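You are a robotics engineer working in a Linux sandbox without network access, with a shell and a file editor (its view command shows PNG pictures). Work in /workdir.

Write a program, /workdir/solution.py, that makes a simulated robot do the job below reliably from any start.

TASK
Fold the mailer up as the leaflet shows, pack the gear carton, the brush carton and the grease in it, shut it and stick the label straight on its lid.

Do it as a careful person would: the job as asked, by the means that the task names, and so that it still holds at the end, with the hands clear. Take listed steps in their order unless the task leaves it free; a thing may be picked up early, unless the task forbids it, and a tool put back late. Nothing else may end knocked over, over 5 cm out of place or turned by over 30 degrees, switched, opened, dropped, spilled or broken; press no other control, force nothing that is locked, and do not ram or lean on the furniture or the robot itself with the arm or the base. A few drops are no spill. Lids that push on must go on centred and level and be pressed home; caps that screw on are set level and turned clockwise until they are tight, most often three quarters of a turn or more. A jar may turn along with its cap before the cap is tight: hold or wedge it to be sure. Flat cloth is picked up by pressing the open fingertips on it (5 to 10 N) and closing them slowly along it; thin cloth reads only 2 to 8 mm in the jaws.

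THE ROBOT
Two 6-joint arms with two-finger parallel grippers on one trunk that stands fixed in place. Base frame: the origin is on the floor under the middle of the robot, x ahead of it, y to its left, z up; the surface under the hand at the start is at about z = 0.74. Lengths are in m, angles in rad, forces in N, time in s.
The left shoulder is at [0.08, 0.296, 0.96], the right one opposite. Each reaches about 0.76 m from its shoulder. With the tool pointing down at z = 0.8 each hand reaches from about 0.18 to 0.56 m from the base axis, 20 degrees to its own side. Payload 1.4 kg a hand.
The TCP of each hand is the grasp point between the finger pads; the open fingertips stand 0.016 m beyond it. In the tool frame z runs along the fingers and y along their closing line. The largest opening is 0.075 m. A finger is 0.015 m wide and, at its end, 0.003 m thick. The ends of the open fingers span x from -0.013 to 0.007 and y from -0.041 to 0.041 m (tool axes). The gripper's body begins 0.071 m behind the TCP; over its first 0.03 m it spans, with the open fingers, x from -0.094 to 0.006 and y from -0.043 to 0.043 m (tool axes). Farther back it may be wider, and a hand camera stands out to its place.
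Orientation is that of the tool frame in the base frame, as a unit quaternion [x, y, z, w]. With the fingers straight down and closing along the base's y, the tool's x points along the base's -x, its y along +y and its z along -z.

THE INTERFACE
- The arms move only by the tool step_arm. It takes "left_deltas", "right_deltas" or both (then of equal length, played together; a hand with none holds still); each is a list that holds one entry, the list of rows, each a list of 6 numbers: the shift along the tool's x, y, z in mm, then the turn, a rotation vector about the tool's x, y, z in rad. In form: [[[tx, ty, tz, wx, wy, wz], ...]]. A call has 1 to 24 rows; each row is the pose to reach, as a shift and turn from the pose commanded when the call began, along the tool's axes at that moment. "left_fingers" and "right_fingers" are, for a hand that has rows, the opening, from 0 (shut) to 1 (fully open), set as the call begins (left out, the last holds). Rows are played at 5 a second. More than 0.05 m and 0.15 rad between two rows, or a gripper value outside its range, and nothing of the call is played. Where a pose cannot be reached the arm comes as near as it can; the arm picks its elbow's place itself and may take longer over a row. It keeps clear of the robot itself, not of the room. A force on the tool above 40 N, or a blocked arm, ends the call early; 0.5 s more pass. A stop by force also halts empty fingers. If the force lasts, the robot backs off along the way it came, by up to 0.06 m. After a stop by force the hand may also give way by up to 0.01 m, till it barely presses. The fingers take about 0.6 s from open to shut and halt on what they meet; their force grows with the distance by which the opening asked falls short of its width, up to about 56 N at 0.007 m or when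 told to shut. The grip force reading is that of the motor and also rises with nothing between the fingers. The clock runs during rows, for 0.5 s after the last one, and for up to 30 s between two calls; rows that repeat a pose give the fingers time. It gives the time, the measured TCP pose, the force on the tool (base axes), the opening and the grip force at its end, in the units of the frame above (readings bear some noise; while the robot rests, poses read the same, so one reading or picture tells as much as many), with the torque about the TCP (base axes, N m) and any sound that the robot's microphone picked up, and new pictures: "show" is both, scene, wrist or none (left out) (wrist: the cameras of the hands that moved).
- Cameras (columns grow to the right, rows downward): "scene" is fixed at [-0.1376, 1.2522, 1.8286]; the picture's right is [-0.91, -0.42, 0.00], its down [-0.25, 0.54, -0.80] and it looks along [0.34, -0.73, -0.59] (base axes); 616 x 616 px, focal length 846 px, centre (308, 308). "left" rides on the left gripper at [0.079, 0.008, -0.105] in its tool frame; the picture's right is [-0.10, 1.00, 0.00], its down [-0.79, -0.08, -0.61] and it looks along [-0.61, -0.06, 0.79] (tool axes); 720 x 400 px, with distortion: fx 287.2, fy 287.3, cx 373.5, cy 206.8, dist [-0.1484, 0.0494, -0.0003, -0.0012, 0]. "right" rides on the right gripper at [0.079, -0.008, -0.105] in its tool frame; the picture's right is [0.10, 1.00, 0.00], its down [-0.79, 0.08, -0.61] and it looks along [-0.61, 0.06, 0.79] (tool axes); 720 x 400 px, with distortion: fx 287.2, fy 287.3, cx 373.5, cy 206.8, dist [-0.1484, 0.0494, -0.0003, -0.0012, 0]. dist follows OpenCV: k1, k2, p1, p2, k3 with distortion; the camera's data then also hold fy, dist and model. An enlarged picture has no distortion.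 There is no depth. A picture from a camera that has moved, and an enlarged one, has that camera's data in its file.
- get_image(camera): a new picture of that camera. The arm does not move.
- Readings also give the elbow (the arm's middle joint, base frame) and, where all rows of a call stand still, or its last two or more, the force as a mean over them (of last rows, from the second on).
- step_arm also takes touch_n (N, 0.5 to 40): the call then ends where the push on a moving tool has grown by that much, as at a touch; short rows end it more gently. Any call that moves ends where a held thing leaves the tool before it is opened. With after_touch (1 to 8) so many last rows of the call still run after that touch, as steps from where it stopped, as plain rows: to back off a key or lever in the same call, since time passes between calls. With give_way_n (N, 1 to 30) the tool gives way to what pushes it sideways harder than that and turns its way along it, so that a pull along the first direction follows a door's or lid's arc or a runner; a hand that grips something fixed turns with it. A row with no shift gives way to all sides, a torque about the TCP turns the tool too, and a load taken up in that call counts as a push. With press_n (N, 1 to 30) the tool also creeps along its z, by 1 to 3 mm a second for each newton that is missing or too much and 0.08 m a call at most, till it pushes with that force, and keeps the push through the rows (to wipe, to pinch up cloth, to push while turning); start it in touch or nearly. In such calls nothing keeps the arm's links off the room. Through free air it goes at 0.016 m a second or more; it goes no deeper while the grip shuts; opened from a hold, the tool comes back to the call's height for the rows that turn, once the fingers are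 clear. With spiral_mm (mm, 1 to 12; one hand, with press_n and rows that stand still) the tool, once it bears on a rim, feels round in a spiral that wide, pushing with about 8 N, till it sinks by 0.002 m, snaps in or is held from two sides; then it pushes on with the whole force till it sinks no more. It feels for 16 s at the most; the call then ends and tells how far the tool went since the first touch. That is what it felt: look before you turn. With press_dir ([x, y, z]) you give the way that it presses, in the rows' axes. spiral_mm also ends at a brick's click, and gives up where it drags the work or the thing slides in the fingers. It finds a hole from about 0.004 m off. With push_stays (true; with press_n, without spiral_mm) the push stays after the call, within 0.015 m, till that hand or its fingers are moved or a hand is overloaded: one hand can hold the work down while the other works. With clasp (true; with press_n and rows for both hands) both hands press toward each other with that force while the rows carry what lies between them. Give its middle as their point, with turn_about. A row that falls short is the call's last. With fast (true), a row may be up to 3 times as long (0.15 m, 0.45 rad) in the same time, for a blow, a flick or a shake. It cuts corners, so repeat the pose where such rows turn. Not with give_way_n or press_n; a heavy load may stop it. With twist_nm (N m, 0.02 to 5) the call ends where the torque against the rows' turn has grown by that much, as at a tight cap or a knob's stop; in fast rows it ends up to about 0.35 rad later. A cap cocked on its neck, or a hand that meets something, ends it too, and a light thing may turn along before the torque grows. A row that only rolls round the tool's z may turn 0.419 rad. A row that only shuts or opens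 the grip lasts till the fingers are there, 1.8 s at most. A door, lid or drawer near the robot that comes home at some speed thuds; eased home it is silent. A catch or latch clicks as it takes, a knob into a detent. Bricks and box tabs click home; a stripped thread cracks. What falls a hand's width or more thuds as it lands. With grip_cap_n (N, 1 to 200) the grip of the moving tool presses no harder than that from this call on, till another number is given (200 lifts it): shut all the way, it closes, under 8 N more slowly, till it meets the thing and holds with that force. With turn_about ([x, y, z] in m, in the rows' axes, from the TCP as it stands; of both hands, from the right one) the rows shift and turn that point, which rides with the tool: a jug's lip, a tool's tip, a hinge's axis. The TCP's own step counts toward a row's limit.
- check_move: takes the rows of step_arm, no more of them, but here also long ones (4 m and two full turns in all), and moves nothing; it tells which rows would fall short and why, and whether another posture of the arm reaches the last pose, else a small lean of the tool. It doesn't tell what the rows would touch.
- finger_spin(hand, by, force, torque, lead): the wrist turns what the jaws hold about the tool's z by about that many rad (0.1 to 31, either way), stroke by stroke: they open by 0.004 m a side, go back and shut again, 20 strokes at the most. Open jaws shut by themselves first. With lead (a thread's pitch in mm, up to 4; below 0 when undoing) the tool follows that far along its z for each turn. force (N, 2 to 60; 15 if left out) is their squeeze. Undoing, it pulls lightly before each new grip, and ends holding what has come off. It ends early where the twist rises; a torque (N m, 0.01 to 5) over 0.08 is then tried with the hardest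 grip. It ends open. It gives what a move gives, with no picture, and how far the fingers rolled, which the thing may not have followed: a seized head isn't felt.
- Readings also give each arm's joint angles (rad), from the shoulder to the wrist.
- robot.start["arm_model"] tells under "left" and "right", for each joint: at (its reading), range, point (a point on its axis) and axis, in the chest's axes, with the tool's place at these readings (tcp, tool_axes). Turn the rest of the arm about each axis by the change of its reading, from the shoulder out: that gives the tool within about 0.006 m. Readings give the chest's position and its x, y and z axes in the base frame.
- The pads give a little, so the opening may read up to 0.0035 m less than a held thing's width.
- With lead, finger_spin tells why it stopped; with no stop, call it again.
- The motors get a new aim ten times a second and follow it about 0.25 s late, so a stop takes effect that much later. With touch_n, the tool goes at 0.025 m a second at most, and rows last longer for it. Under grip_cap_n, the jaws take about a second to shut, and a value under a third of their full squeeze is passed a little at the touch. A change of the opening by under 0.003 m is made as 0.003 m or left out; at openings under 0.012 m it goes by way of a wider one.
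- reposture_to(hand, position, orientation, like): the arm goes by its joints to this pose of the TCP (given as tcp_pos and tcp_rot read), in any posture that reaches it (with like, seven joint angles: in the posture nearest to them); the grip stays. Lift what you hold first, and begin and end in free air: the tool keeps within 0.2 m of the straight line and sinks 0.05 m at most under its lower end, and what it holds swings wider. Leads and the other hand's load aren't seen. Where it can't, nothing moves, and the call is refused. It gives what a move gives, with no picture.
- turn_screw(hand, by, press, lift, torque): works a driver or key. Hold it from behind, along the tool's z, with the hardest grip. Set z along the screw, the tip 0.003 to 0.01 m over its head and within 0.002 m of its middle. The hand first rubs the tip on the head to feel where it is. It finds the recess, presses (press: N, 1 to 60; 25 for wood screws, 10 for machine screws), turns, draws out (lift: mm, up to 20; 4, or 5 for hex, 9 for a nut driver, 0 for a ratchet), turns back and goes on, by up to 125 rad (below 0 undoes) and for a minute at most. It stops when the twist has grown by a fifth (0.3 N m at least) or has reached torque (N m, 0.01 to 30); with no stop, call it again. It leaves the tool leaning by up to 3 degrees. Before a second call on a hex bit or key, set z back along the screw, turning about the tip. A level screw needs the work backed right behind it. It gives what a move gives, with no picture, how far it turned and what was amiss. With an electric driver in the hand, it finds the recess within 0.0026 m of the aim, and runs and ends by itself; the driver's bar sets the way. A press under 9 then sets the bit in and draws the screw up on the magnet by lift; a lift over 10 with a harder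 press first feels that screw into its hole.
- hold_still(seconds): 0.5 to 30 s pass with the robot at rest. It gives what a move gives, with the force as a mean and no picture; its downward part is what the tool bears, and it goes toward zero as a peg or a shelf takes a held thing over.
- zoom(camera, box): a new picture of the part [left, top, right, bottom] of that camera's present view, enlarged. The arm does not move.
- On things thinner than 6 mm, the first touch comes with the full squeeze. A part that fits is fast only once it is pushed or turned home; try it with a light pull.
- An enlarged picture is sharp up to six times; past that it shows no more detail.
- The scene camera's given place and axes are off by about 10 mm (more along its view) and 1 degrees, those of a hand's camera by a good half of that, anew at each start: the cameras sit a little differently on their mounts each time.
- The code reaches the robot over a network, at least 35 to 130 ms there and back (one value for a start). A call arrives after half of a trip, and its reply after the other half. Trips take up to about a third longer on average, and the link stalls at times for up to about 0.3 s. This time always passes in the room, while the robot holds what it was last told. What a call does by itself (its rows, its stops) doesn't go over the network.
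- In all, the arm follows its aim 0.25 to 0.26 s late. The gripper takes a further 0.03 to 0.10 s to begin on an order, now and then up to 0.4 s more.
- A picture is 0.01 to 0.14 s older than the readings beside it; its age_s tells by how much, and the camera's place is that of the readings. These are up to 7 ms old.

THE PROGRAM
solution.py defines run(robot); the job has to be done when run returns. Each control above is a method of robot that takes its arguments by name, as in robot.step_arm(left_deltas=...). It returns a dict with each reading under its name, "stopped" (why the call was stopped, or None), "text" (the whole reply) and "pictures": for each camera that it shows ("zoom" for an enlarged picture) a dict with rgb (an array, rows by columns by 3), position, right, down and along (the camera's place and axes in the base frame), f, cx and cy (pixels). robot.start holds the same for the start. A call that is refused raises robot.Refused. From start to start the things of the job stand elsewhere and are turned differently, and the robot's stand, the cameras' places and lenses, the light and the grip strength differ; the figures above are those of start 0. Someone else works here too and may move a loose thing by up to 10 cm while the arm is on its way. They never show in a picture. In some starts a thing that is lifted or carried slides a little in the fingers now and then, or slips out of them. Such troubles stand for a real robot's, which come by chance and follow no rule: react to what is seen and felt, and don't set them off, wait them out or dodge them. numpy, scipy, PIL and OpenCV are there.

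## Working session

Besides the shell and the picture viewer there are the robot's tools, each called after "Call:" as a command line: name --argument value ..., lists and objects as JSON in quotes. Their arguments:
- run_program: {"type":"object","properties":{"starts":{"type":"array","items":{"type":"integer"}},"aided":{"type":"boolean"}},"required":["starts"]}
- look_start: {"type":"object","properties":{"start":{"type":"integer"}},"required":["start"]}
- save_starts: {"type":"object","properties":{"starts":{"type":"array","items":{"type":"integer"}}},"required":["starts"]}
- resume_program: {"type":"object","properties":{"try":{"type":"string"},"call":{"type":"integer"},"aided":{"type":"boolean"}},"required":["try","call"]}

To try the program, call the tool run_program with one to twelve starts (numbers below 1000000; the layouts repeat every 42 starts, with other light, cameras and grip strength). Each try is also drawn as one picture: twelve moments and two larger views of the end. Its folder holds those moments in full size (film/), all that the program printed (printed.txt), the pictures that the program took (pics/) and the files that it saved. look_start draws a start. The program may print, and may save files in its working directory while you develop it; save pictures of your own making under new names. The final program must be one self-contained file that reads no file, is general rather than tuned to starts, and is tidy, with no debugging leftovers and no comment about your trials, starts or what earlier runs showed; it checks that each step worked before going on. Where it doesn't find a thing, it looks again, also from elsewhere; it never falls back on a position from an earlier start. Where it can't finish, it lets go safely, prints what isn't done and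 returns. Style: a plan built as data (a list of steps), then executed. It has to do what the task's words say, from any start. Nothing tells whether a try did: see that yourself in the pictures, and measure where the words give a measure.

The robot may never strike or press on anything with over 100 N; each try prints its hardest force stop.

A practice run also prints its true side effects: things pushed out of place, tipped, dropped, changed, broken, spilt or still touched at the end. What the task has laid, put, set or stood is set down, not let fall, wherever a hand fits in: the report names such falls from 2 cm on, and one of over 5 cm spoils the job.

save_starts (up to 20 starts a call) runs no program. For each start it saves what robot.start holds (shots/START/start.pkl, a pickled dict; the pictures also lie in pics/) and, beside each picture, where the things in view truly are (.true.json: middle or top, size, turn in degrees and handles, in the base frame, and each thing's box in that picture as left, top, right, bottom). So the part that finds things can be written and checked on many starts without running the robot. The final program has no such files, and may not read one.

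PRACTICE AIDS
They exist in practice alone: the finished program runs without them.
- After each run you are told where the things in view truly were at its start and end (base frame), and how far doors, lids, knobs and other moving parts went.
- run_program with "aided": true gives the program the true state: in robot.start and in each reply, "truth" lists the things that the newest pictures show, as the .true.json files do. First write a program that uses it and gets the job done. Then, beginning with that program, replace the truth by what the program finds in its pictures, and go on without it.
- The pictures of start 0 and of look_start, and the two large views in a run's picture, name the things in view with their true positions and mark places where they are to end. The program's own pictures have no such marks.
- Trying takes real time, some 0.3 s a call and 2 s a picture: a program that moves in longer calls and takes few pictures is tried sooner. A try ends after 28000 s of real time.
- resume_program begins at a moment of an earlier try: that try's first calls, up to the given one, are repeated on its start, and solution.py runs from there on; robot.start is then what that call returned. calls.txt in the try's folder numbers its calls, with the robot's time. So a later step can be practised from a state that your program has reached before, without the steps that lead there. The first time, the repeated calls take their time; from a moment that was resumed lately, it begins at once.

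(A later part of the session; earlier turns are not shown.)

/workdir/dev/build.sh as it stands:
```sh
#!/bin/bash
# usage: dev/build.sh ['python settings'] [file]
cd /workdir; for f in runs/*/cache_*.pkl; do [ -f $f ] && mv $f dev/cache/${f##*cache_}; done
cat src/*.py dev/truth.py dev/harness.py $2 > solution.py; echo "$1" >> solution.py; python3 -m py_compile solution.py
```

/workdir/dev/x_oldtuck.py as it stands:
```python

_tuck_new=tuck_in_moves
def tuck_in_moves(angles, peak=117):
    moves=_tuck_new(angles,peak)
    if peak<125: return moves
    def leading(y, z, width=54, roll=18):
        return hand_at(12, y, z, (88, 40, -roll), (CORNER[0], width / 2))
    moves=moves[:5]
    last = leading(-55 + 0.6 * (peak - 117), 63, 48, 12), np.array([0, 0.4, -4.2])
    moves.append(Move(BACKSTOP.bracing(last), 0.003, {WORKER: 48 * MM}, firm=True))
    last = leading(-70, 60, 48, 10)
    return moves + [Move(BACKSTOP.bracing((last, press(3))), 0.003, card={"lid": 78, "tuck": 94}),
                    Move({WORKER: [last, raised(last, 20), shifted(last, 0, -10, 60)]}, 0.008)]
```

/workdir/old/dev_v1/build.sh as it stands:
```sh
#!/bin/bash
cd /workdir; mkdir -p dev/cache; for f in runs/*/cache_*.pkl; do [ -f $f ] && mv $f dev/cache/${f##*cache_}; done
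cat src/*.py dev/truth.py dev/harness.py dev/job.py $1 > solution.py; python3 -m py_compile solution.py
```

Call:
run_program --starts '[15,29,21,20,25,12,9,8,2,4]' --aided true

```text
start 15: the program ran to its end; ended at 113 s after 63 calls; force stops 0; side effects: none; picture: runs/089_start15/film.png
truly, at the start (base frame, m): mailer middle [0.431, 0.07, 0.741], turned 68.0 degrees; gear carton middle [0.336, 0.324, 0.75], turned -180.0 degrees; mailer inside top [0.427, 0.071, 0.743], turned 68.0 degrees; brush carton middle [0.474, 0.325, 0.749], turned 172.0 degrees; grease middle [0.427, 0.422, 0.75], turned 9.0 degrees; label middle [0.284, -0.208, 0.815], turned -90.0 degrees; label feeder middle [0.327, -0.208, 0.777], turned -90.0 degrees; mailer right lid wing middle [0.31, 0.229, 0.741], turned to 0.0 degrees (shut 90.0, open 0.0); mailer right back ear middle [0.395, 0.208, 0.741], turned to 0.0 degrees (shut 90.0, open 0.0); mailer tuck flap middle [0.199, 0.162, 0.741], turned to -0.0 degrees (shut 90.0, open 0.0); mailer lid middle [0.273, 0.133, 0.741], turned to -0.0 degrees (shut 90.0, open 0.0); mailer back wall middle [0.351, 0.102, 0.741], turned to -0.0 degrees (shut 90.0, open 0.0); mailer right wall top middle [0.488, 0.214, 0.741], turned to 0.0 degrees (shut 90.0, open 0.0); mailer right inner wall middle [0.5, 0.243, 0.741], turned to 0.0 degrees (shut 90.0, open 0.0); mailer right outer wall middle [0.476, 0.184, 0.741], turned to -0.0 degrees (shut 90.0, open 0.0); mailer left inner wall middle [0.362, -0.103, 0.741], turned to 0.0 degrees (shut 90.0, open 0.0)
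truly, at the end (base frame, m): mailer middle [0.431, 0.07, 0.742], turned 68.0 degrees; gear carton middle [0.336, 0.324, 0.75], turned -180.0 degrees; mailer inside top [0.427, 0.072, 0.743], turned 68.0 degrees; brush carton middle [0.474, 0.325, 0.749], turned 172.0 degrees; grease middle [0.427, 0.422, 0.75], turned 9.0 degrees; label middle [0.391, -0.072, 0.743], turned -80.0 degrees; label feeder middle [0.327, -0.208, 0.777], turned -90.0 degrees
truly, parts that move: mailer right lid wing turns from 90 (shut) to 0 (open) degrees: 0 at the start, 0 to 0 on the way, 0 at the end; mailer right back ear turns from 90 (shut) to 0 (open) degrees: 0 at the start, 0 to 0 on the way, 0 at the end; mailer tuck flap turns from 90 (shut) to 0 (open) degrees: -0 at the start, -0 to -0 on the way, -0 at the end; mailer lid turns from 90 (shut) to 0 (open) degrees: -0 at the start, -0 to -0 on the way, 0 at the end; mailer back wall turns from 90 (shut) to 0 (open) degrees: -0 at the start, -0 to -0 on the way, -0 at the end; mailer right wall top turns from 90 (shut) to 0 (open) degrees: 0 at the start, 0 to 0 on the way, 0 at the end; mailer right inner wall turns from 90 (shut) to 0 (open) degrees: 0 at the start, 0 to 0 on the way, 0 at the end; mailer right outer wall turns from 90 (shut) to 0 (open) degrees: -0 at the start, -0 to -0 on the way, 0 at the end

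start 29: the program ran to its end; ended at 118 s after 64 calls; force stops 0; side effects: none; picture: runs/089_start29/film.png
truly, at the start (base frame, m): mailer middle [0.312, -0.153, 0.741], turned -110.0 degrees; gear carton middle [0.504, 0.088, 0.75], turned -8.0 degrees; mailer inside top [0.316, -0.155, 0.743], turned -110.0 degrees; brush carton middle [0.234, 0.101, 0.749], turned 6.0 degrees; grease middle [0.366, 0.245, 0.75], turned -27.0 degrees; label middle [0.252, -0.446, 0.815], turned -121.0 degrees; mailer left front ear middle [0.272, -0.017, 0.741], turned to -0.0 degrees (shut 90.0, open 0.0); mailer left inner wall middle [0.375, 0.022, 0.741], turned to 0.0 degrees (shut 90.0, open 0.0); mailer left wall top middle [0.364, -0.008, 0.741], turned to 0.0 degrees (shut 90.0, open 0.0); mailer right outer wall middle [0.271, -0.269, 0.741], turned to -0.0 degrees (shut 90.0, open 0.0); mailer left outer wall middle [0.354, -0.038, 0.741], turned to -0.0 degrees (shut 90.0, open 0.0); mailer right back ear middle [0.353, -0.29, 0.741], turned to 0.0 degrees (shut 90.0, open 0.0); mailer right wall top middle [0.26, -0.299, 0.741], turned to 0.0 degrees (shut 90.0, open 0.0); mailer right inner wall middle [0.25, -0.329, 0.741], turned to 0.0 degrees (shut 90.0, open 0.0); mailer back wall middle [0.393, -0.182, 0.741], turned to -0.0 degrees (shut 90.0, open 0.0); mailer right front ear middle [0.194, -0.233, 0.741], turned to -0.0 degrees (shut 90.0, open 0.0)
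truly, at the end (base frame, m): mailer middle [0.312, -0.153, 0.742], turned -110.0 degrees; gear carton middle [0.504, 0.088, 0.75], turned -8.0 degrees; mailer inside top [0.315, -0.155, 0.743], turned -110.0 degrees; brush carton middle [0.234, 0.101, 0.749], turned 6.0 degrees; grease middle [0.366, 0.245, 0.75], turned -27.0 degrees; label middle [0.396, -0.074, 0.743], turned -81.0 degrees; label feeder middle [0.288, -0.468, 0.777], turned -121.0 degrees; mailer right inner wall middle [0.249, -0.329, 0.742], turned to -0.0 degrees (shut 90.0, open 0.0); mailer right wall top middle [0.259, -0.299, 0.742], turned to -0.0 degrees (shut 90.0, open 0.0); mailer right outer wall middle [0.27, -0.269, 0.742], turned to 0.0 degrees (shut 90.0, open 0.0); mailer right front ear middle [0.194, -0.233, 0.742], turned to 0.0 degrees (shut 90.0, open 0.0); mailer right back ear middle [0.352, -0.29, 0.742], turned to 0.1 degrees (shut 90.0, open 0.0)
truly, parts that move: mailer left front ear turns from 90 (shut) to 0 (open) degrees: -0 at the start, -0 to -0 on the way, 0 at the end; mailer left inner wall turns from 90 (shut) to 0 (open) degrees: 0 at the start, 0 to 0 on the way, 0 at the end; mailer left wall top turns from 90 (shut) to 0 (open) degrees: 0 at the start, 0 to 0.4 on the way, 0.4 at the end; mailer right outer wall turns from 90 (shut) to 0 (open) degrees: -0 at the start, -0 to 0.1 on the way, 0 at the end; mailer left outer wall turns from 90 (shut) to 0 (open) degrees: -0 at the start, -0.3 to -0 on the way, -0 at the end; mailer right back ear turns from 90 (shut) to 0 (open) degrees: 0 at the start, 0 to 0.1 on the way, 0.1 at the end; mailer right wall top turns from 90 (shut) to 0 (open) degrees: 0 at the start, 0 to 0 on the way, -0 at the end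; mailer right inner wall turns from 90 (shut) to 0 (open) degrees: 0 at the start, 0 to 0 on the way, -0 at the end

start 21: the program ran to its end; ended at 112 s after 60 calls; force stops 0; side effects: none; picture: runs/089_start21/film.png
truly, at the start (base frame, m): mailer middle [0.376, 0.033, 0.741], turned -114.0 degrees; gear carton middle [0.458, 0.336, 0.75], turned -122.0 degrees; mailer inside top [0.38, 0.032, 0.743], turned -114.0 degrees; brush carton middle [0.582, 0.14, 0.749], turned 133.0 degrees; grease middle [0.283, 0.296, 0.75], turned -133.0 degrees; label middle [0.364, -0.411, 0.815], turned -112.0 degrees; mailer right outer wall middle [0.326, -0.078, 0.741], turned to -0.0 degrees (shut 90.0, open 0.0); mailer right wall top middle [0.312, -0.108, 0.741], turned to 0.0 degrees (shut 90.0, open 0.0); mailer right inner wall middle [0.299, -0.137, 0.741], turned to 0.0 degrees (shut 90.0, open 0.0); mailer right front ear middle [0.252, -0.037, 0.741], turned to -0.0 degrees (shut 90.0, open 0.0); mailer right back ear middle [0.405, -0.106, 0.741], turned to 0.0 degrees (shut 90.0, open 0.0); mailer front wall middle [0.299, 0.068, 0.741], turned to 0.0 degrees (shut 90.0, open 0.0); mailer back wall middle [0.454, -0.002, 0.741], turned to -0.0 degrees (shut 90.0, open 0.0); mailer right lid wing middle [0.489, -0.131, 0.741], turned to 0.0 degrees (shut 90.0, open 0.0); mailer left front ear middle [0.347, 0.173, 0.741], turned to -0.0 degrees (shut 90.0, open 0.0); mailer lid middle [0.531, -0.037, 0.741], turned to -0.0 degrees (shut 90.0, open 0.0)
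truly, at the end (base frame, m): mailer middle [0.375, 0.033, 0.742], turned -114.0 degrees; gear carton middle [0.458, 0.336, 0.75], turned -122.0 degrees; mailer inside top [0.379, 0.031, 0.743], turned -114.0 degrees; brush carton middle [0.582, 0.14, 0.749], turned 133.0 degrees; grease middle [0.283, 0.296, 0.75], turned -133.0 degrees; label middle [0.384, -0.075, 0.743], turned -80.0 degrees; label feeder middle [0.404, -0.427, 0.777], turned -112.0 degrees
truly, parts that move: mailer right outer wall turns from 90 (shut) to 0 (open) degrees: -0 at the start, -0.2 to -0 on the way, -0 at the end; mailer right wall top turns from 90 (shut) to 0 (open) degrees: 0 at the start, 0 to 0.3 on the way, 0.3 at the end; mailer right inner wall turns from 90 (shut) to 0 (open) degrees: 0 at the start, 0 to 0 on the way, -0 at the end; mailer right front ear turns from 90 (shut) to 0 (open) degrees: -0 at the start, -0 to -0 on the way, 0 at the end; mailer right back ear turns from 90 (shut) to 0 (open) degrees: 0 at the start, -0.1 to 0 on the way, 0 at the end; mailer front wall turns from 90 (shut) to 0 (open) degrees: 0 at the start, 0 to 0 on the way, -0 at the end; mailer back wall turns from 90 (shut) to 0 (open) degrees: -0 at the start, -0 to -0 on the way, 0 at the end; mailer right lid wing turns from 90 (shut) to 0 (open) degrees: 0 at the start, 0 to 0 on the way, 0 at the end

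start 20: the program ran to its end; ended at 33 s after 19 calls; force stops 0; side effects: sp label is still touched; picture: runs/089_start20/film.png
truly, at the start (base frame, m): mailer middle [0.27, -0.018, 0.741], turned -114.0 degrees; gear carton middle [0.234, 0.213, 0.75], turned 106.0 degrees; mailer inside top [0.273, -0.02, 0.743], turned -114.0 degrees; brush carton middle [0.448, 0.149, 0.749], turned 31.0 degrees; grease middle [0.288, 0.322, 0.75], turned 68.0 degrees; label middle [0.36, -0.353, 0.815], turned -60.0 degrees; mailer left inner wall middle [0.345, 0.152, 0.741], turned to 0.0 degrees (shut 90.0, open 0.0); mailer left wall top middle [0.332, 0.123, 0.741], turned to 0.0 degrees (shut 90.0, open 0.0); mailer left outer wall middle [0.319, 0.094, 0.741], turned to -0.0 degrees (shut 90.0, open 0.0); mailer left front ear middle [0.239, 0.121, 0.741], turned to -0.0 degrees (shut 90.0, open 0.0); mailer back wall middle [0.348, -0.053, 0.741], turned to -0.0 degrees (shut 90.0, open 0.0); mailer right outer wall middle [0.22, -0.13, 0.741], turned to -0.0 degrees (shut 90.0, open 0.0); mailer front wall middle [0.192, 0.016, 0.741], turned to 0.0 degrees (shut 90.0, open 0.0); mailer right back ear middle [0.3, -0.157, 0.741], turned to 0.0 degrees (shut 90.0, open 0.0); mailer left back ear middle [0.393, 0.053, 0.741], turned to 0.0 degrees (shut 90.0, open 0.0); mailer right wall top middle [0.207, -0.16, 0.741], turned to 0.0 degrees (shut 90.0, open 0.0)
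truly, at the end (base frame, m): mailer middle [0.27, -0.018, 0.741], turned -114.0 degrees; gear carton middle [0.234, 0.213, 0.75], turned 106.0 degrees; mailer inside top [0.273, -0.02, 0.743], turned -114.0 degrees; brush carton middle [0.448, 0.149, 0.749], turned 31.0 degrees; grease middle [0.288, 0.322, 0.75], turned 68.0 degrees; label middle [0.27, -0.616, 0.871], turned -55.0 degrees; label feeder middle [0.398, -0.332, 0.777], turned -60.0 degrees
truly, parts that move: mailer left inner wall turns from 90 (shut) to 0 (open) degrees: 0 at the start, 0 to 0 on the way, 0 at the end; mailer left wall top turns from 90 (shut) to 0 (open) degrees: 0 at the start, 0 to 0 on the way, 0 at the end; mailer left outer wall turns from 90 (shut) to 0 (open) degrees: -0 at the start, -0 to -0 on the way, -0 at the end; mailer left front ear turns from 90 (shut) to 0 (open) degrees: -0 at the start, -0 to -0 on the way, -0 at the end; mailer back wall turns from 90 (shut) to 0 (open) degrees: -0 at the start, -0 to -0 on the way, -0 at the end; mailer right outer wall turns from 90 (shut) to 0 (open) degrees: -0 at the start, -0 to -0 on the way, -0 at the end; mailer front wall turns from 90 (shut) to 0 (open) degrees: 0 at the start, 0 to 0 on the way, 0 at the end; mailer right back ear turns from 90 (shut) to 0 (open) degrees: 0 at the start, 0 to 0 on the way, 0 at the end

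start 25: the program ran to its end; ended at 102 s after 60 calls; force stops 0; side effects: none; picture: runs/089_start25/film.png
truly, at the start (base frame, m): mailer middle [0.378, 0.029, 0.741], turned -98.0 degrees; gear carton middle [0.332, 0.429, 0.75], turned 99.0 degrees; mailer inside top [0.382, 0.028, 0.743], turned -98.0 degrees; brush carton middle [0.478, 0.304, 0.749], turned 145.0 degrees; grease middle [0.57, 0.261, 0.75], turned 3.0 degrees; label middle [0.486, -0.283, 0.815], turned -114.0 degrees; label feeder middle [0.525, -0.3, 0.777], turned -114.0 degrees; mailer right inner wall middle [0.351, -0.156, 0.741], turned to 0.0 degrees (shut 90.0, open 0.0); mailer right wall top middle [0.356, -0.124, 0.741], turned to 0.0 degrees (shut 90.0, open 0.0); mailer right outer wall middle [0.361, -0.092, 0.741], turned to -0.0 degrees (shut 90.0, open 0.0); mailer right front ear middle [0.278, -0.072, 0.741], turned to -0.0 degrees (shut 90.0, open 0.0); mailer right back ear middle [0.445, -0.097, 0.741], turned to 0.0 degrees (shut 90.0, open 0.0); mailer left inner wall middle [0.405, 0.214, 0.741], turned to 0.0 degrees (shut 90.0, open 0.0); mailer right lid wing middle [0.532, -0.098, 0.741], turned to 0.0 degrees (shut 90.0, open 0.0)
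truly, at the end (base frame, m): mailer middle [0.378, 0.029, 0.742], turned -98.0 degrees; gear carton middle [0.332, 0.429, 0.75], turned 99.0 degrees; mailer inside top [0.382, 0.028, 0.743], turned -98.0 degrees; brush carton middle [0.478, 0.304, 0.749], turned 145.0 degrees; grease middle [0.57, 0.261, 0.75], turned 3.0 degrees; label middle [0.383, -0.079, 0.743], turned -81.0 degrees; label feeder middle [0.525, -0.3, 0.777], turned -114.0 degrees
truly, parts that move: mailer right inner wall turns from 90 (shut) to 0 (open) degrees: 0 at the start, 0 to 0 on the way, 0 at the end; mailer right wall top turns from 90 (shut) to 0 (open) degrees: 0 at the start, 0 to 0.1 on the way, 0.1 at the end; mailer right outer wall turns from 90 (shut) to 0 (open) degrees: -0 at the start, -0 to 0.4 on the way, -0 at the end; mailer right front ear turns from 90 (shut) to 0 (open) degrees: -0 at the start, -0 to -0 on the way, 0 at the end; mailer right back ear turns from 90 (shut) to 0 (open) degrees: 0 at the start, 0 to 0 on the way, 0 at the end; mailer left inner wall turns from 90 (shut) to 0 (open) degrees: 0 at the start, 0 to 0 on the way, -0 at the end; mailer right lid wing turns from 90 (shut) to 0 (open) degrees: 0 at the start, 0 to 0 on the way, 0 at the end; mailer back wall turns from 90 (shut) to 0 (open) degrees: -0 at the start, -0 to -0 on the way, 0 at the end

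start 12: the program ran to its end; ended at 98 s after 59 calls; force stops 0; side effects: none; picture: runs/089_start12/film.png
truly, at the start (base frame, m): mailer middle [0.395, 0.023, 0.741], turned -72.0 degrees; gear carton middle [0.568, 0.323, 0.75], turned 46.0 degrees; mailer inside top [0.399, 0.024, 0.743], turned -72.0 degrees; brush carton middle [0.341, 0.334, 0.749], turned 81.0 degrees; grease middle [0.418, 0.253, 0.75], turned -78.0 degrees; label middle [0.464, -0.299, 0.815], turned -105.0 degrees; mailer left inner wall middle [0.338, 0.201, 0.741], turned to 0.0 degrees (shut 90.0, open 0.0); mailer left wall top middle [0.348, 0.17, 0.741], turned to 0.0 degrees (shut 90.0, open 0.0); mailer left outer wall middle [0.358, 0.14, 0.741], turned to -0.0 degrees (shut 90.0, open 0.0); mailer left front ear middle [0.28, 0.107, 0.741], turned to -0.0 degrees (shut 90.0, open 0.0); mailer left back ear middle [0.44, 0.158, 0.741], turned to 0.0 degrees (shut 90.0, open 0.0); label feeder middle [0.505, -0.31, 0.777], turned -105.0 degrees; mailer left lid wing middle [0.526, 0.173, 0.741], turned to 0.0 degrees (shut 90.0, open 0.0); mailer front wall middle [0.314, -0.003, 0.741], turned to 0.0 degrees (shut 90.0, open 0.0); mailer back wall middle [0.476, 0.049, 0.741], turned to -0.0 degrees (shut 90.0, open 0.0); mailer right inner wall middle [0.451, -0.155, 0.741], turned to 0.0 degrees (shut 90.0, open 0.0)
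truly, at the end (base frame, m): mailer middle [0.395, 0.023, 0.742], turned -73.0 degrees; gear carton middle [0.568, 0.323, 0.75], turned 46.0 degrees; mailer inside top [0.398, 0.024, 0.743], turned -73.0 degrees; brush carton middle [0.341, 0.334, 0.749], turned 81.0 degrees; grease middle [0.418, 0.253, 0.75], turned -78.0 degrees; label middle [0.384, -0.077, 0.743], turned -80.0 degrees; label feeder middle [0.505, -0.31, 0.777], turned -105.0 degrees; mailer left inner wall middle [0.339, 0.201, 0.742], turned to -0.0 degrees (shut 90.0, open 0.0)
truly, parts that move: mailer left inner wall turns from 90 (shut) to 0 (open) degrees: 0 at the start, 0 to 0 on the way, -0 at the end; mailer left wall top turns from 90 (shut) to 0 (open) degrees: 0 at the start, 0 to 0 on the way, -0 at the end; mailer left outer wall turns from 90 (shut) to 0 (open) degrees: -0 at the start, -0 to -0 on the way, 0 at the end; mailer left front ear turns from 90 (shut) to 0 (open) degrees: -0 at the start, -0 to -0 on the way, -0 at the end; mailer left back ear turns from 90 (shut) to 0 (open) degrees: 0 at the start, 0 to 0 on the way, 0 at the end; mailer left lid wing turns from 90 (shut) to 0 (open) degrees: 0 at the start, 0 to 0 on the way, 0 at the end; mailer front wall turns from 90 (shut) to 0 (open) degrees: 0 at the start, 0 to 0 on the way, 0 at the end; mailer back wall turns from 90 (shut) to 0 (open) degrees: -0 at the start, -0 to -0 on the way, 0 at the end

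start 9: the program ran to its end; ended at 101 s after 59 calls; force stops 0; side effects: none; picture: runs/089_start9/film.png
truly, at the start (base frame, m): mailer middle [0.49, 0.01, 0.741], turned 11.0 degrees; gear carton middle [0.45, 0.402, 0.75], turned -156.0 degrees; mailer inside top [0.49, 0.013, 0.743], turned 11.0 degrees; brush carton middle [0.66, 0.168, 0.749], turned 99.0 degrees; grease middle [0.64, 0.275, 0.75], turned -152.0 degrees; label middle [0.589, -0.29, 0.815], turned -121.0 degrees; mailer left inner wall middle [0.307, -0.027, 0.741], turned to -0.0 degrees (shut 90.0, open 0.0); mailer left lid wing middle [0.356, 0.157, 0.741], turned to 0.0 degrees (shut 90.0, open 0.0); mailer left wall top middle [0.338, -0.02, 0.741], turned to -0.0 degrees (shut 90.0, open 0.0); mailer left outer wall middle [0.37, -0.014, 0.741], turned to -0.0 degrees (shut 90.0, open 0.0); mailer tuck flap middle [0.442, 0.254, 0.741], turned to -0.0 degrees (shut 90.0, open 0.0); mailer left front ear middle [0.394, -0.095, 0.741], turned to -0.0 degrees (shut 90.0, open 0.0); mailer lid middle [0.458, 0.176, 0.741], turned to -0.0 degrees (shut 90.0, open 0.0); mailer left back ear middle [0.361, 0.07, 0.741], turned to 0.0 degrees (shut 90.0, open 0.0); mailer back wall middle [0.474, 0.094, 0.741], turned to -0.0 degrees (shut 90.0, open 0.0); mailer front wall middle [0.507, -0.074, 0.741], turned to 0.0 degrees (shut 90.0, open 0.0)
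truly, at the end (base frame, m): mailer middle [0.49, 0.01, 0.742], turned 11.0 degrees; gear carton middle [0.45, 0.402, 0.75], turned -156.0 degrees; mailer inside top [0.49, 0.014, 0.743], turned 11.0 degrees; brush carton middle [0.66, 0.168, 0.749], turned 99.0 degrees; grease middle [0.64, 0.275, 0.75], turned -152.0 degrees; label middle [0.389, -0.067, 0.743], turned -80.0 degrees; mailer tuck flap middle [0.443, 0.255, 0.742], turned to 0.0 degrees (shut 90.0, open 0.0)
truly, parts that move: mailer left inner wall turns from 90 (shut) to 0 (open) degrees: -0 at the start, -0 to -0 on the way, -0 at the end; mailer left lid wing turns from 90 (shut) to 0 (open) degrees: 0 at the start, 0 to 0 on the way, 0 at the end; mailer left wall top turns from 90 (shut) to 0 (open) degrees: -0 at the start, -0 to 0.2 on the way, 0.2 at the end; mailer left outer wall turns from 90 (shut) to 0 (open) degrees: -0 at the start, -0 to -0 on the way, -0 at the end; mailer tuck flap turns from 90 (shut) to 0 (open) degrees: -0 at the start, -0 to -0 on the way, 0 at the end; mailer left front ear turns from 90 (shut) to 0 (open) degrees: -0 at the start, -0 to -0 on the way, -0 at the end; mailer lid turns from 90 (shut) to 0 (open) degrees: -0 at the start, -0 to -0 on the way, 0 at the end; mailer left back ear turns from 90 (shut) to 0 (open) degrees: 0 at the start, 0 to 0 on the way, 0 at the end

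start 8: the program ran to its end; ended at 107 s after 61 calls; force stops 0; side effects: none; picture: runs/089_start8/film.png
truly, at the start (base frame, m): mailer middle [0.343, 0.009, 0.741], turned -129.0 degrees; gear carton middle [0.368, 0.25, 0.75], turned 89.0 degrees; mailer inside top [0.346, 0.007, 0.743], turned -129.0 degrees; brush carton middle [0.494, 0.326, 0.749], turned 68.0 degrees; grease middle [0.581, 0.165, 0.75], turned -65.0 degrees; label middle [0.426, -0.34, 0.815], turned -115.0 degrees; mailer right outer wall middle [0.266, -0.086, 0.741], turned to -0.0 degrees (shut 90.0, open 0.0); mailer right wall top middle [0.245, -0.111, 0.741], turned to 0.0 degrees (shut 90.0, open 0.0); mailer right front ear middle [0.205, -0.027, 0.741], turned to -0.0 degrees (shut 90.0, open 0.0); mailer right inner wall middle [0.225, -0.135, 0.741], turned to 0.0 degrees (shut 90.0, open 0.0); mailer right back ear middle [0.336, -0.133, 0.741], turned to 0.0 degrees (shut 90.0, open 0.0); mailer front wall middle [0.277, 0.063, 0.741], turned to 0.0 degrees (shut 90.0, open 0.0); mailer back wall middle [0.409, -0.045, 0.741], turned to -0.0 degrees (shut 90.0, open 0.0); mailer right lid wing middle [0.41, -0.179, 0.741], turned to 0.0 degrees (shut 90.0, open 0.0); mailer lid middle [0.474, -0.098, 0.741], turned to -0.0 degrees (shut 90.0, open 0.0); mailer left outer wall middle [0.421, 0.104, 0.741], turned to -0.0 degrees (shut 90.0, open 0.0)
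truly, at the end (base frame, m): mailer middle [0.344, 0.009, 0.741], turned -129.0 degrees; gear carton middle [0.368, 0.25, 0.75], turned 89.0 degrees; mailer inside top [0.347, 0.007, 0.743], turned -129.0 degrees; brush carton middle [0.494, 0.326, 0.749], turned 68.0 degrees; grease middle [0.581, 0.165, 0.75], turned -65.0 degrees; label middle [0.384, -0.074, 0.743], turned -80.0 degrees
truly, parts that move: mailer right outer wall turns from 90 (shut) to 0 (open) degrees: -0 at the start, -0 to -0 on the way, 0 at the end; mailer right wall top turns from 90 (shut) to 0 (open) degrees: 0 at the start, 0 to 0 on the way, -0 at the end; mailer right front ear turns from 90 (shut) to 0 (open) degrees: -0 at the start, -0 to -0 on the way, 0 at the end; mailer right inner wall turns from 90 (shut) to 0 (open) degrees: 0 at the start, 0 to 0 on the way, -0 at the end; mailer right back ear turns from 90 (shut) to 0 (open) degrees: 0 at the start, 0 to 0 on the way, 0 at the end; mailer front wall turns from 90 (shut) to 0 (open) degrees: 0 at the start, 0 to 0 on the way, 0 at the end; mailer back wall turns from 90 (shut) to 0 (open) degrees: -0 at the start, -0 to 0.4 on the way, 0 at the end; mailer right lid wing turns from 90 (shut) to 0 (open) degrees: 0 at the start, 0 to 0 on the way, 0 at the end

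start 2: the program ran to its end; ended at 111 s after 60 calls; force stops 0; side effects: none; picture: runs/089_start2/film.png
truly, at the start (base frame, m): mailer middle [0.354, -0.139, 0.741], turned -124.0 degrees; gear carton middle [0.276, 0.179, 0.75], turned -32.0 degrees; mailer inside top [0.357, -0.141, 0.743], turned -124.0 degrees; brush carton middle [0.432, 0.213, 0.749], turned -96.0 degrees; grease middle [0.376, 0.137, 0.75], turned 58.0 degrees; label middle [0.272, -0.469, 0.815], turned -101.0 degrees; mailer right outer wall middle [0.285, -0.24, 0.741], turned to -0.0 degrees (shut 90.0, open 0.0); mailer right back ear middle [0.36, -0.281, 0.741], turned to 0.0 degrees (shut 90.0, open 0.0); mailer right wall top middle [0.267, -0.267, 0.741], turned to 0.0 degrees (shut 90.0, open 0.0); mailer left front ear middle [0.348, 0.004, 0.741], turned to -0.0 degrees (shut 90.0, open 0.0); mailer back wall middle [0.425, -0.186, 0.741], turned to -0.0 degrees (shut 90.0, open 0.0); mailer right inner wall middle [0.25, -0.294, 0.741], turned to 0.0 degrees (shut 90.0, open 0.0); mailer right front ear middle [0.22, -0.187, 0.741], turned to -0.0 degrees (shut 90.0, open 0.0); mailer front wall middle [0.283, -0.091, 0.741], turned to 0.0 degrees (shut 90.0, open 0.0); mailer right lid wing middle [0.438, -0.319, 0.741], turned to 0.0 degrees (shut 90.0, open 0.0); mailer lid middle [0.494, -0.233, 0.741], turned to -0.0 degrees (shut 90.0, open 0.0)
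truly, at the end (base frame, m): mailer middle [0.354, -0.139, 0.742], turned -124.0 degrees; gear carton middle [0.276, 0.179, 0.75], turned -32.0 degrees; mailer inside top [0.357, -0.141, 0.743], turned -124.0 degrees; brush carton middle [0.432, 0.213, 0.749], turned -96.0 degrees; grease middle [0.376, 0.137, 0.75], turned 58.0 degrees; label middle [0.383, -0.073, 0.743], turned -80.0 degrees; label feeder middle [0.314, -0.477, 0.777], turned -101.0 degrees; mailer right inner wall middle [0.25, -0.294, 0.742], turned to -0.0 degrees (shut 90.0, open 0.0); mailer right lid wing middle [0.438, -0.319, 0.742], turned to 0.0 degrees (shut 90.0, open 0.0); mailer right back ear middle [0.36, -0.281, 0.742], turned to 0.0 degrees (shut 90.0, open 0.0); mailer right wall top middle [0.268, -0.268, 0.742], turned to -0.0 degrees (shut 90.0, open 0.0); mailer right outer wall middle [0.285, -0.241, 0.742], turned to 0.0 degrees (shut 90.0, open 0.0)
truly, parts that move: mailer right outer wall turns from 90 (shut) to 0 (open) degrees: -0 at the start, -0 to -0 on the way, 0 at the end; mailer right back ear turns from 90 (shut) to 0 (open) degrees: 0 at the start, 0 to 0 on the way, 0 at the end; mailer right wall top turns from 90 (shut) to 0 (open) degrees: 0 at the start, 0 to 0 on the way, -0 at the end; mailer left front ear turns from 90 (shut) to 0 (open) degrees: -0 at the start, -0 to -0 on the way, 0 at the end; mailer back wall turns from 90 (shut) to 0 (open) degrees: -0 at the start, -0 to 0.1 on the way, -0 at the end; mailer right inner wall turns from 90 (shut) to 0 (open) degrees: 0 at the start, 0 to 0 on the way, -0 at the end; mailer right front ear turns from 90 (shut) to 0 (open) degrees: -0 at the start, -0 to -0 on the way, -0 at the end; mailer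 front wall turns from 90 (shut) to 0 (open) degrees: 0 at the start, 0 to 0 on the way, 0 at the end

start 4: the program ran to its end; ended at 104 s after 60 calls; force stops 0; side effects: none; picture: runs/089_start4/film.png
truly, at the start (base frame, m): mailer middle [0.416, 0.016, 0.741], turned -72.0 degrees; gear carton middle [0.557, 0.276, 0.75], turned 141.0 degrees; mailer inside top [0.42, 0.017, 0.743], turned -72.0 degrees; brush carton middle [0.581, 0.367, 0.749], turned -48.0 degrees; grease middle [0.452, 0.273, 0.75], turned 166.0 degrees; label middle [0.575, -0.308, 0.815], turned -72.0 degrees; mailer front wall middle [0.335, -0.011, 0.741], turned to 0.0 degrees (shut 90.0, open 0.0); mailer right front ear middle [0.372, -0.12, 0.741], turned to -0.0 degrees (shut 90.0, open 0.0); mailer left front ear middle [0.301, 0.099, 0.741], turned to -0.0 degrees (shut 90.0, open 0.0); mailer right outer wall middle [0.455, -0.101, 0.741], turned to -0.0 degrees (shut 90.0, open 0.0); mailer right wall top middle [0.465, -0.132, 0.741], turned to 0.0 degrees (shut 90.0, open 0.0); mailer left outer wall middle [0.378, 0.132, 0.741], turned to -0.0 degrees (shut 90.0, open 0.0); mailer right inner wall middle [0.475, -0.162, 0.741], turned to 0.0 degrees (shut 90.0, open 0.0); mailer left wall top middle [0.368, 0.163, 0.741], turned to 0.0 degrees (shut 90.0, open 0.0); mailer back wall middle [0.498, 0.042, 0.741], turned to -0.0 degrees (shut 90.0, open 0.0); mailer right back ear middle [0.532, -0.067, 0.741], turned to 0.0 degrees (shut 90.0, open 0.0)
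truly, at the end (base frame, m): mailer middle [0.417, 0.016, 0.742], turned -72.0 degrees; gear carton middle [0.557, 0.276, 0.75], turned 141.0 degrees; mailer inside top [0.421, 0.017, 0.743], turned -72.0 degrees; brush carton middle [0.581, 0.367, 0.749], turned -48.0 degrees; grease middle [0.452, 0.273, 0.75], turned 166.0 degrees; label middle [0.386, -0.071, 0.743], turned -81.0 degrees; mailer left inner wall middle [0.359, 0.193, 0.742], turned to -0.0 degrees (shut 90.0, open 0.0)
truly, parts that move: mailer front wall turns from 90 (shut) to 0 (open) degrees: 0 at the start, 0 to 0 on the way, -0 at the end; mailer right front ear turns from 90 (shut) to 0 (open) degrees: -0 at the start, -0 to -0 on the way, 0 at the end; mailer left front ear turns from 90 (shut) to 0 (open) degrees: -0 at the start, -0 to -0 on the way, 0 at the end; mailer right outer wall turns from 90 (shut) to 0 (open) degrees: -0 at the start, -0 to -0 on the way, 0 at the end; mailer right wall top turns from 90 (shut) to 0 (open) degrees: 0 at the start, 0 to 0 on the way, 0 at the end; mailer left outer wall turns from 90 (shut) to 0 (open) degrees: -0 at the start, -0 to -0 on the way, -0 at the end; mailer right inner wall turns from 90 (shut) to 0 (open) degrees: 0 at the start, 0 to 0 on the way, -0 at the end; mailer left wall top turns from 90 (shut) to 0 (open) degrees: 0 at the start, 0 to 0 on the way, -0 at the end
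```

```bash
cd /workdir; cat runs/089_start20/log.txt | cut -c1-220; cat runs/089_start20/printed.txt | head; ls runs/089_start20/pics; grep -h '^!!!!' runs/089_*/log.txt
```

```text
gauge [-3.8 5.9 0.2]
edge 0.149 leaflet [682 -135 85] [0.15 0.46 0.3 ] pinch Pinch(cast=Cast(worker='right', side=-1), slope=40, skew=0)
## label 3
  do label  R-1 - try 0 3
   notice label 5 [368 -349 29] [-1.9 1.1 -0.7]
     . 7 R [310 -120 76] m[-1 2 1] F[-1 1 -1] w23.9  box[-51.4 -101.0 -33.8]
            label [294.1 -69.0 20.2] z 815.0 tilt 0
     . 8 R [299 -91 76] m[0 1 1] F[-0 1 -1] w23.9  box[-51.4 -101.0 -33.8]
            label [294.1 -69.0 20.2] z 815.0 tilt 0
     . 9 R [301 -93 77] m[-1 1 2] F[-0 -0 0] w17.9  box[-51.4 -101.0 -33.8]
            label [294.1 -69.0 20.2] z 817.0 tilt 0
     . 10 R [301 -94 79] m[-1 2 3] F[-0 0 1] w12.0  box[-51.4 -101.0 -33.8]
            label [294.3 -68.0 20.2] z 819.0 tilt 0
     . 11 R [299 -88 88] m[-0 -0 2] F[0 -1 1] w12.0  box[-51.4 -101.0 -33.8]
            label [293.7 -65.9 20.2] z 824.0 tilt 0
     . 12 R [301 -90 84] m[-0 -1 0] F[0 -2 1] w0.2  box[-51.4 -101.0 -33.8]
            label [292.8 -64.7 20.2] z 824.0 tilt 1
     . 13 R [299 -89 94] m[-0 -0 0] F[0 -1 1] w0.2  box[-51.4 -101.0 -33.8]
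            label [293.0 -63.8 20.2] z 829.0 tilt 17
     . 14 R [296 -82 117] m[0 -0 1] F[0 -1 1] w0.2  box[-51.4 -101.0 -33.8]
            label [292.4 -61.6 20.2] z 840.0 tilt 38
     . 15 R [297 -82 162] m[-0 -0 1] F[0 -1 1] w0.2  box[-51.4 -101.0 -33.8]
            label [294.0 -63.9 20.2] z 883.0 tilt 44
   notice label 16 False 
   reach right 0.007 [0.68 0.17 2.61 -0.34 1.93 2.05] near [0.64 0.15 2.56 -0.29 1.81 1.99] ideal [0.68 0.19 2.61 -0.35 1.90 1.96] err [-0.00 0.01 0.00 -0.01 -0.03 -0.10]
!!!! the right hand can't reach [ 0.39 -0.07  0.82]
  let go 16
  do label  R-1 - try 1 16
     . 17 R [297 -82 162] m[-0 -0 1] F[0 -1 1] w0.2  box[-51.4 -101.0 -33.8]
            label [294.0 -63.9 20.2] z 883.0 tilt 44
   notice label 18 False 
   reach right 0.029 [0.59 0.16 2.56 -0.32 1.87 2.03] near [0.51 0.15 2.51 -0.29 1.82 2.01] ideal [0.59 0.18 2.56 -0.32 1.85 1.93] err [-0.00 0.01 0.00 -0.01 -0.03 -0.10]
!!!! the right hand can't reach [ 0.41 -0.08  0.84]
  let go 18
            label [294.0 -63.9 20.2] z 883.0 tilt 44
## end call 19 t 33 pics 4 cpu 3 real 33
000_left.json
000_left.png
000_right.json
000_right.png
000_scene.json
000_scene.png
004_scene.json
004_scene.png
006_right.json
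006_right.png
020_right.json
020_right.png
022_right.json
022_right.png
!!!! the right hand can't reach [ 0.39 -0.07  0.82]
!!!! the right hand can't reach [ 0.41 -0.08  0.84]
```

```bash
cd /workdir; for d in runs/0[678]*; do [ -f $d/log.txt ] && grep -q 'lift the front wall | call' $d/log.txt && echo -n "$(basename $d):$(grep -c '^##' $d/log.txt) "; done; echo; cp -r src old/src_v8; dev/build.sh "CACHE=False; SETBACKS=[6]; REAL_LIMIT=4000" dev/x_oldtuck.py
```

```text
065_start1:2 065_start2:2 065_start4:2 066_start1:2 066_start4:2 067_start1:5 067_start4:4 068_start1:2 068_start4:2 069_start1:16 069_start12:2 069_start2:14 069_start4:13 069_start5:16 069_start8:5 070_start0:14 070_start1:10 070_start10:14 070_start11:14 070_start2:14 070_start3:8 070_start4:5 070_start5:8 070_start6:14 070_start7:2 070_start8:14 070_start9:9 077_start13:16 077_start14:16 077_start15:9 077_start17:9 077_start21:16 077_start26:8 077_start29:16 077_start32:8 077_start34:16 077_start38:16 077_start7:16 088_start1:16 088_start10:16 088_start15:16 088_start20:14 088_start21:16 088_start23:16 088_start26:16 088_start29:16 088_start30:16 088_start36:13 088_start41:16 088_start7:16 
```

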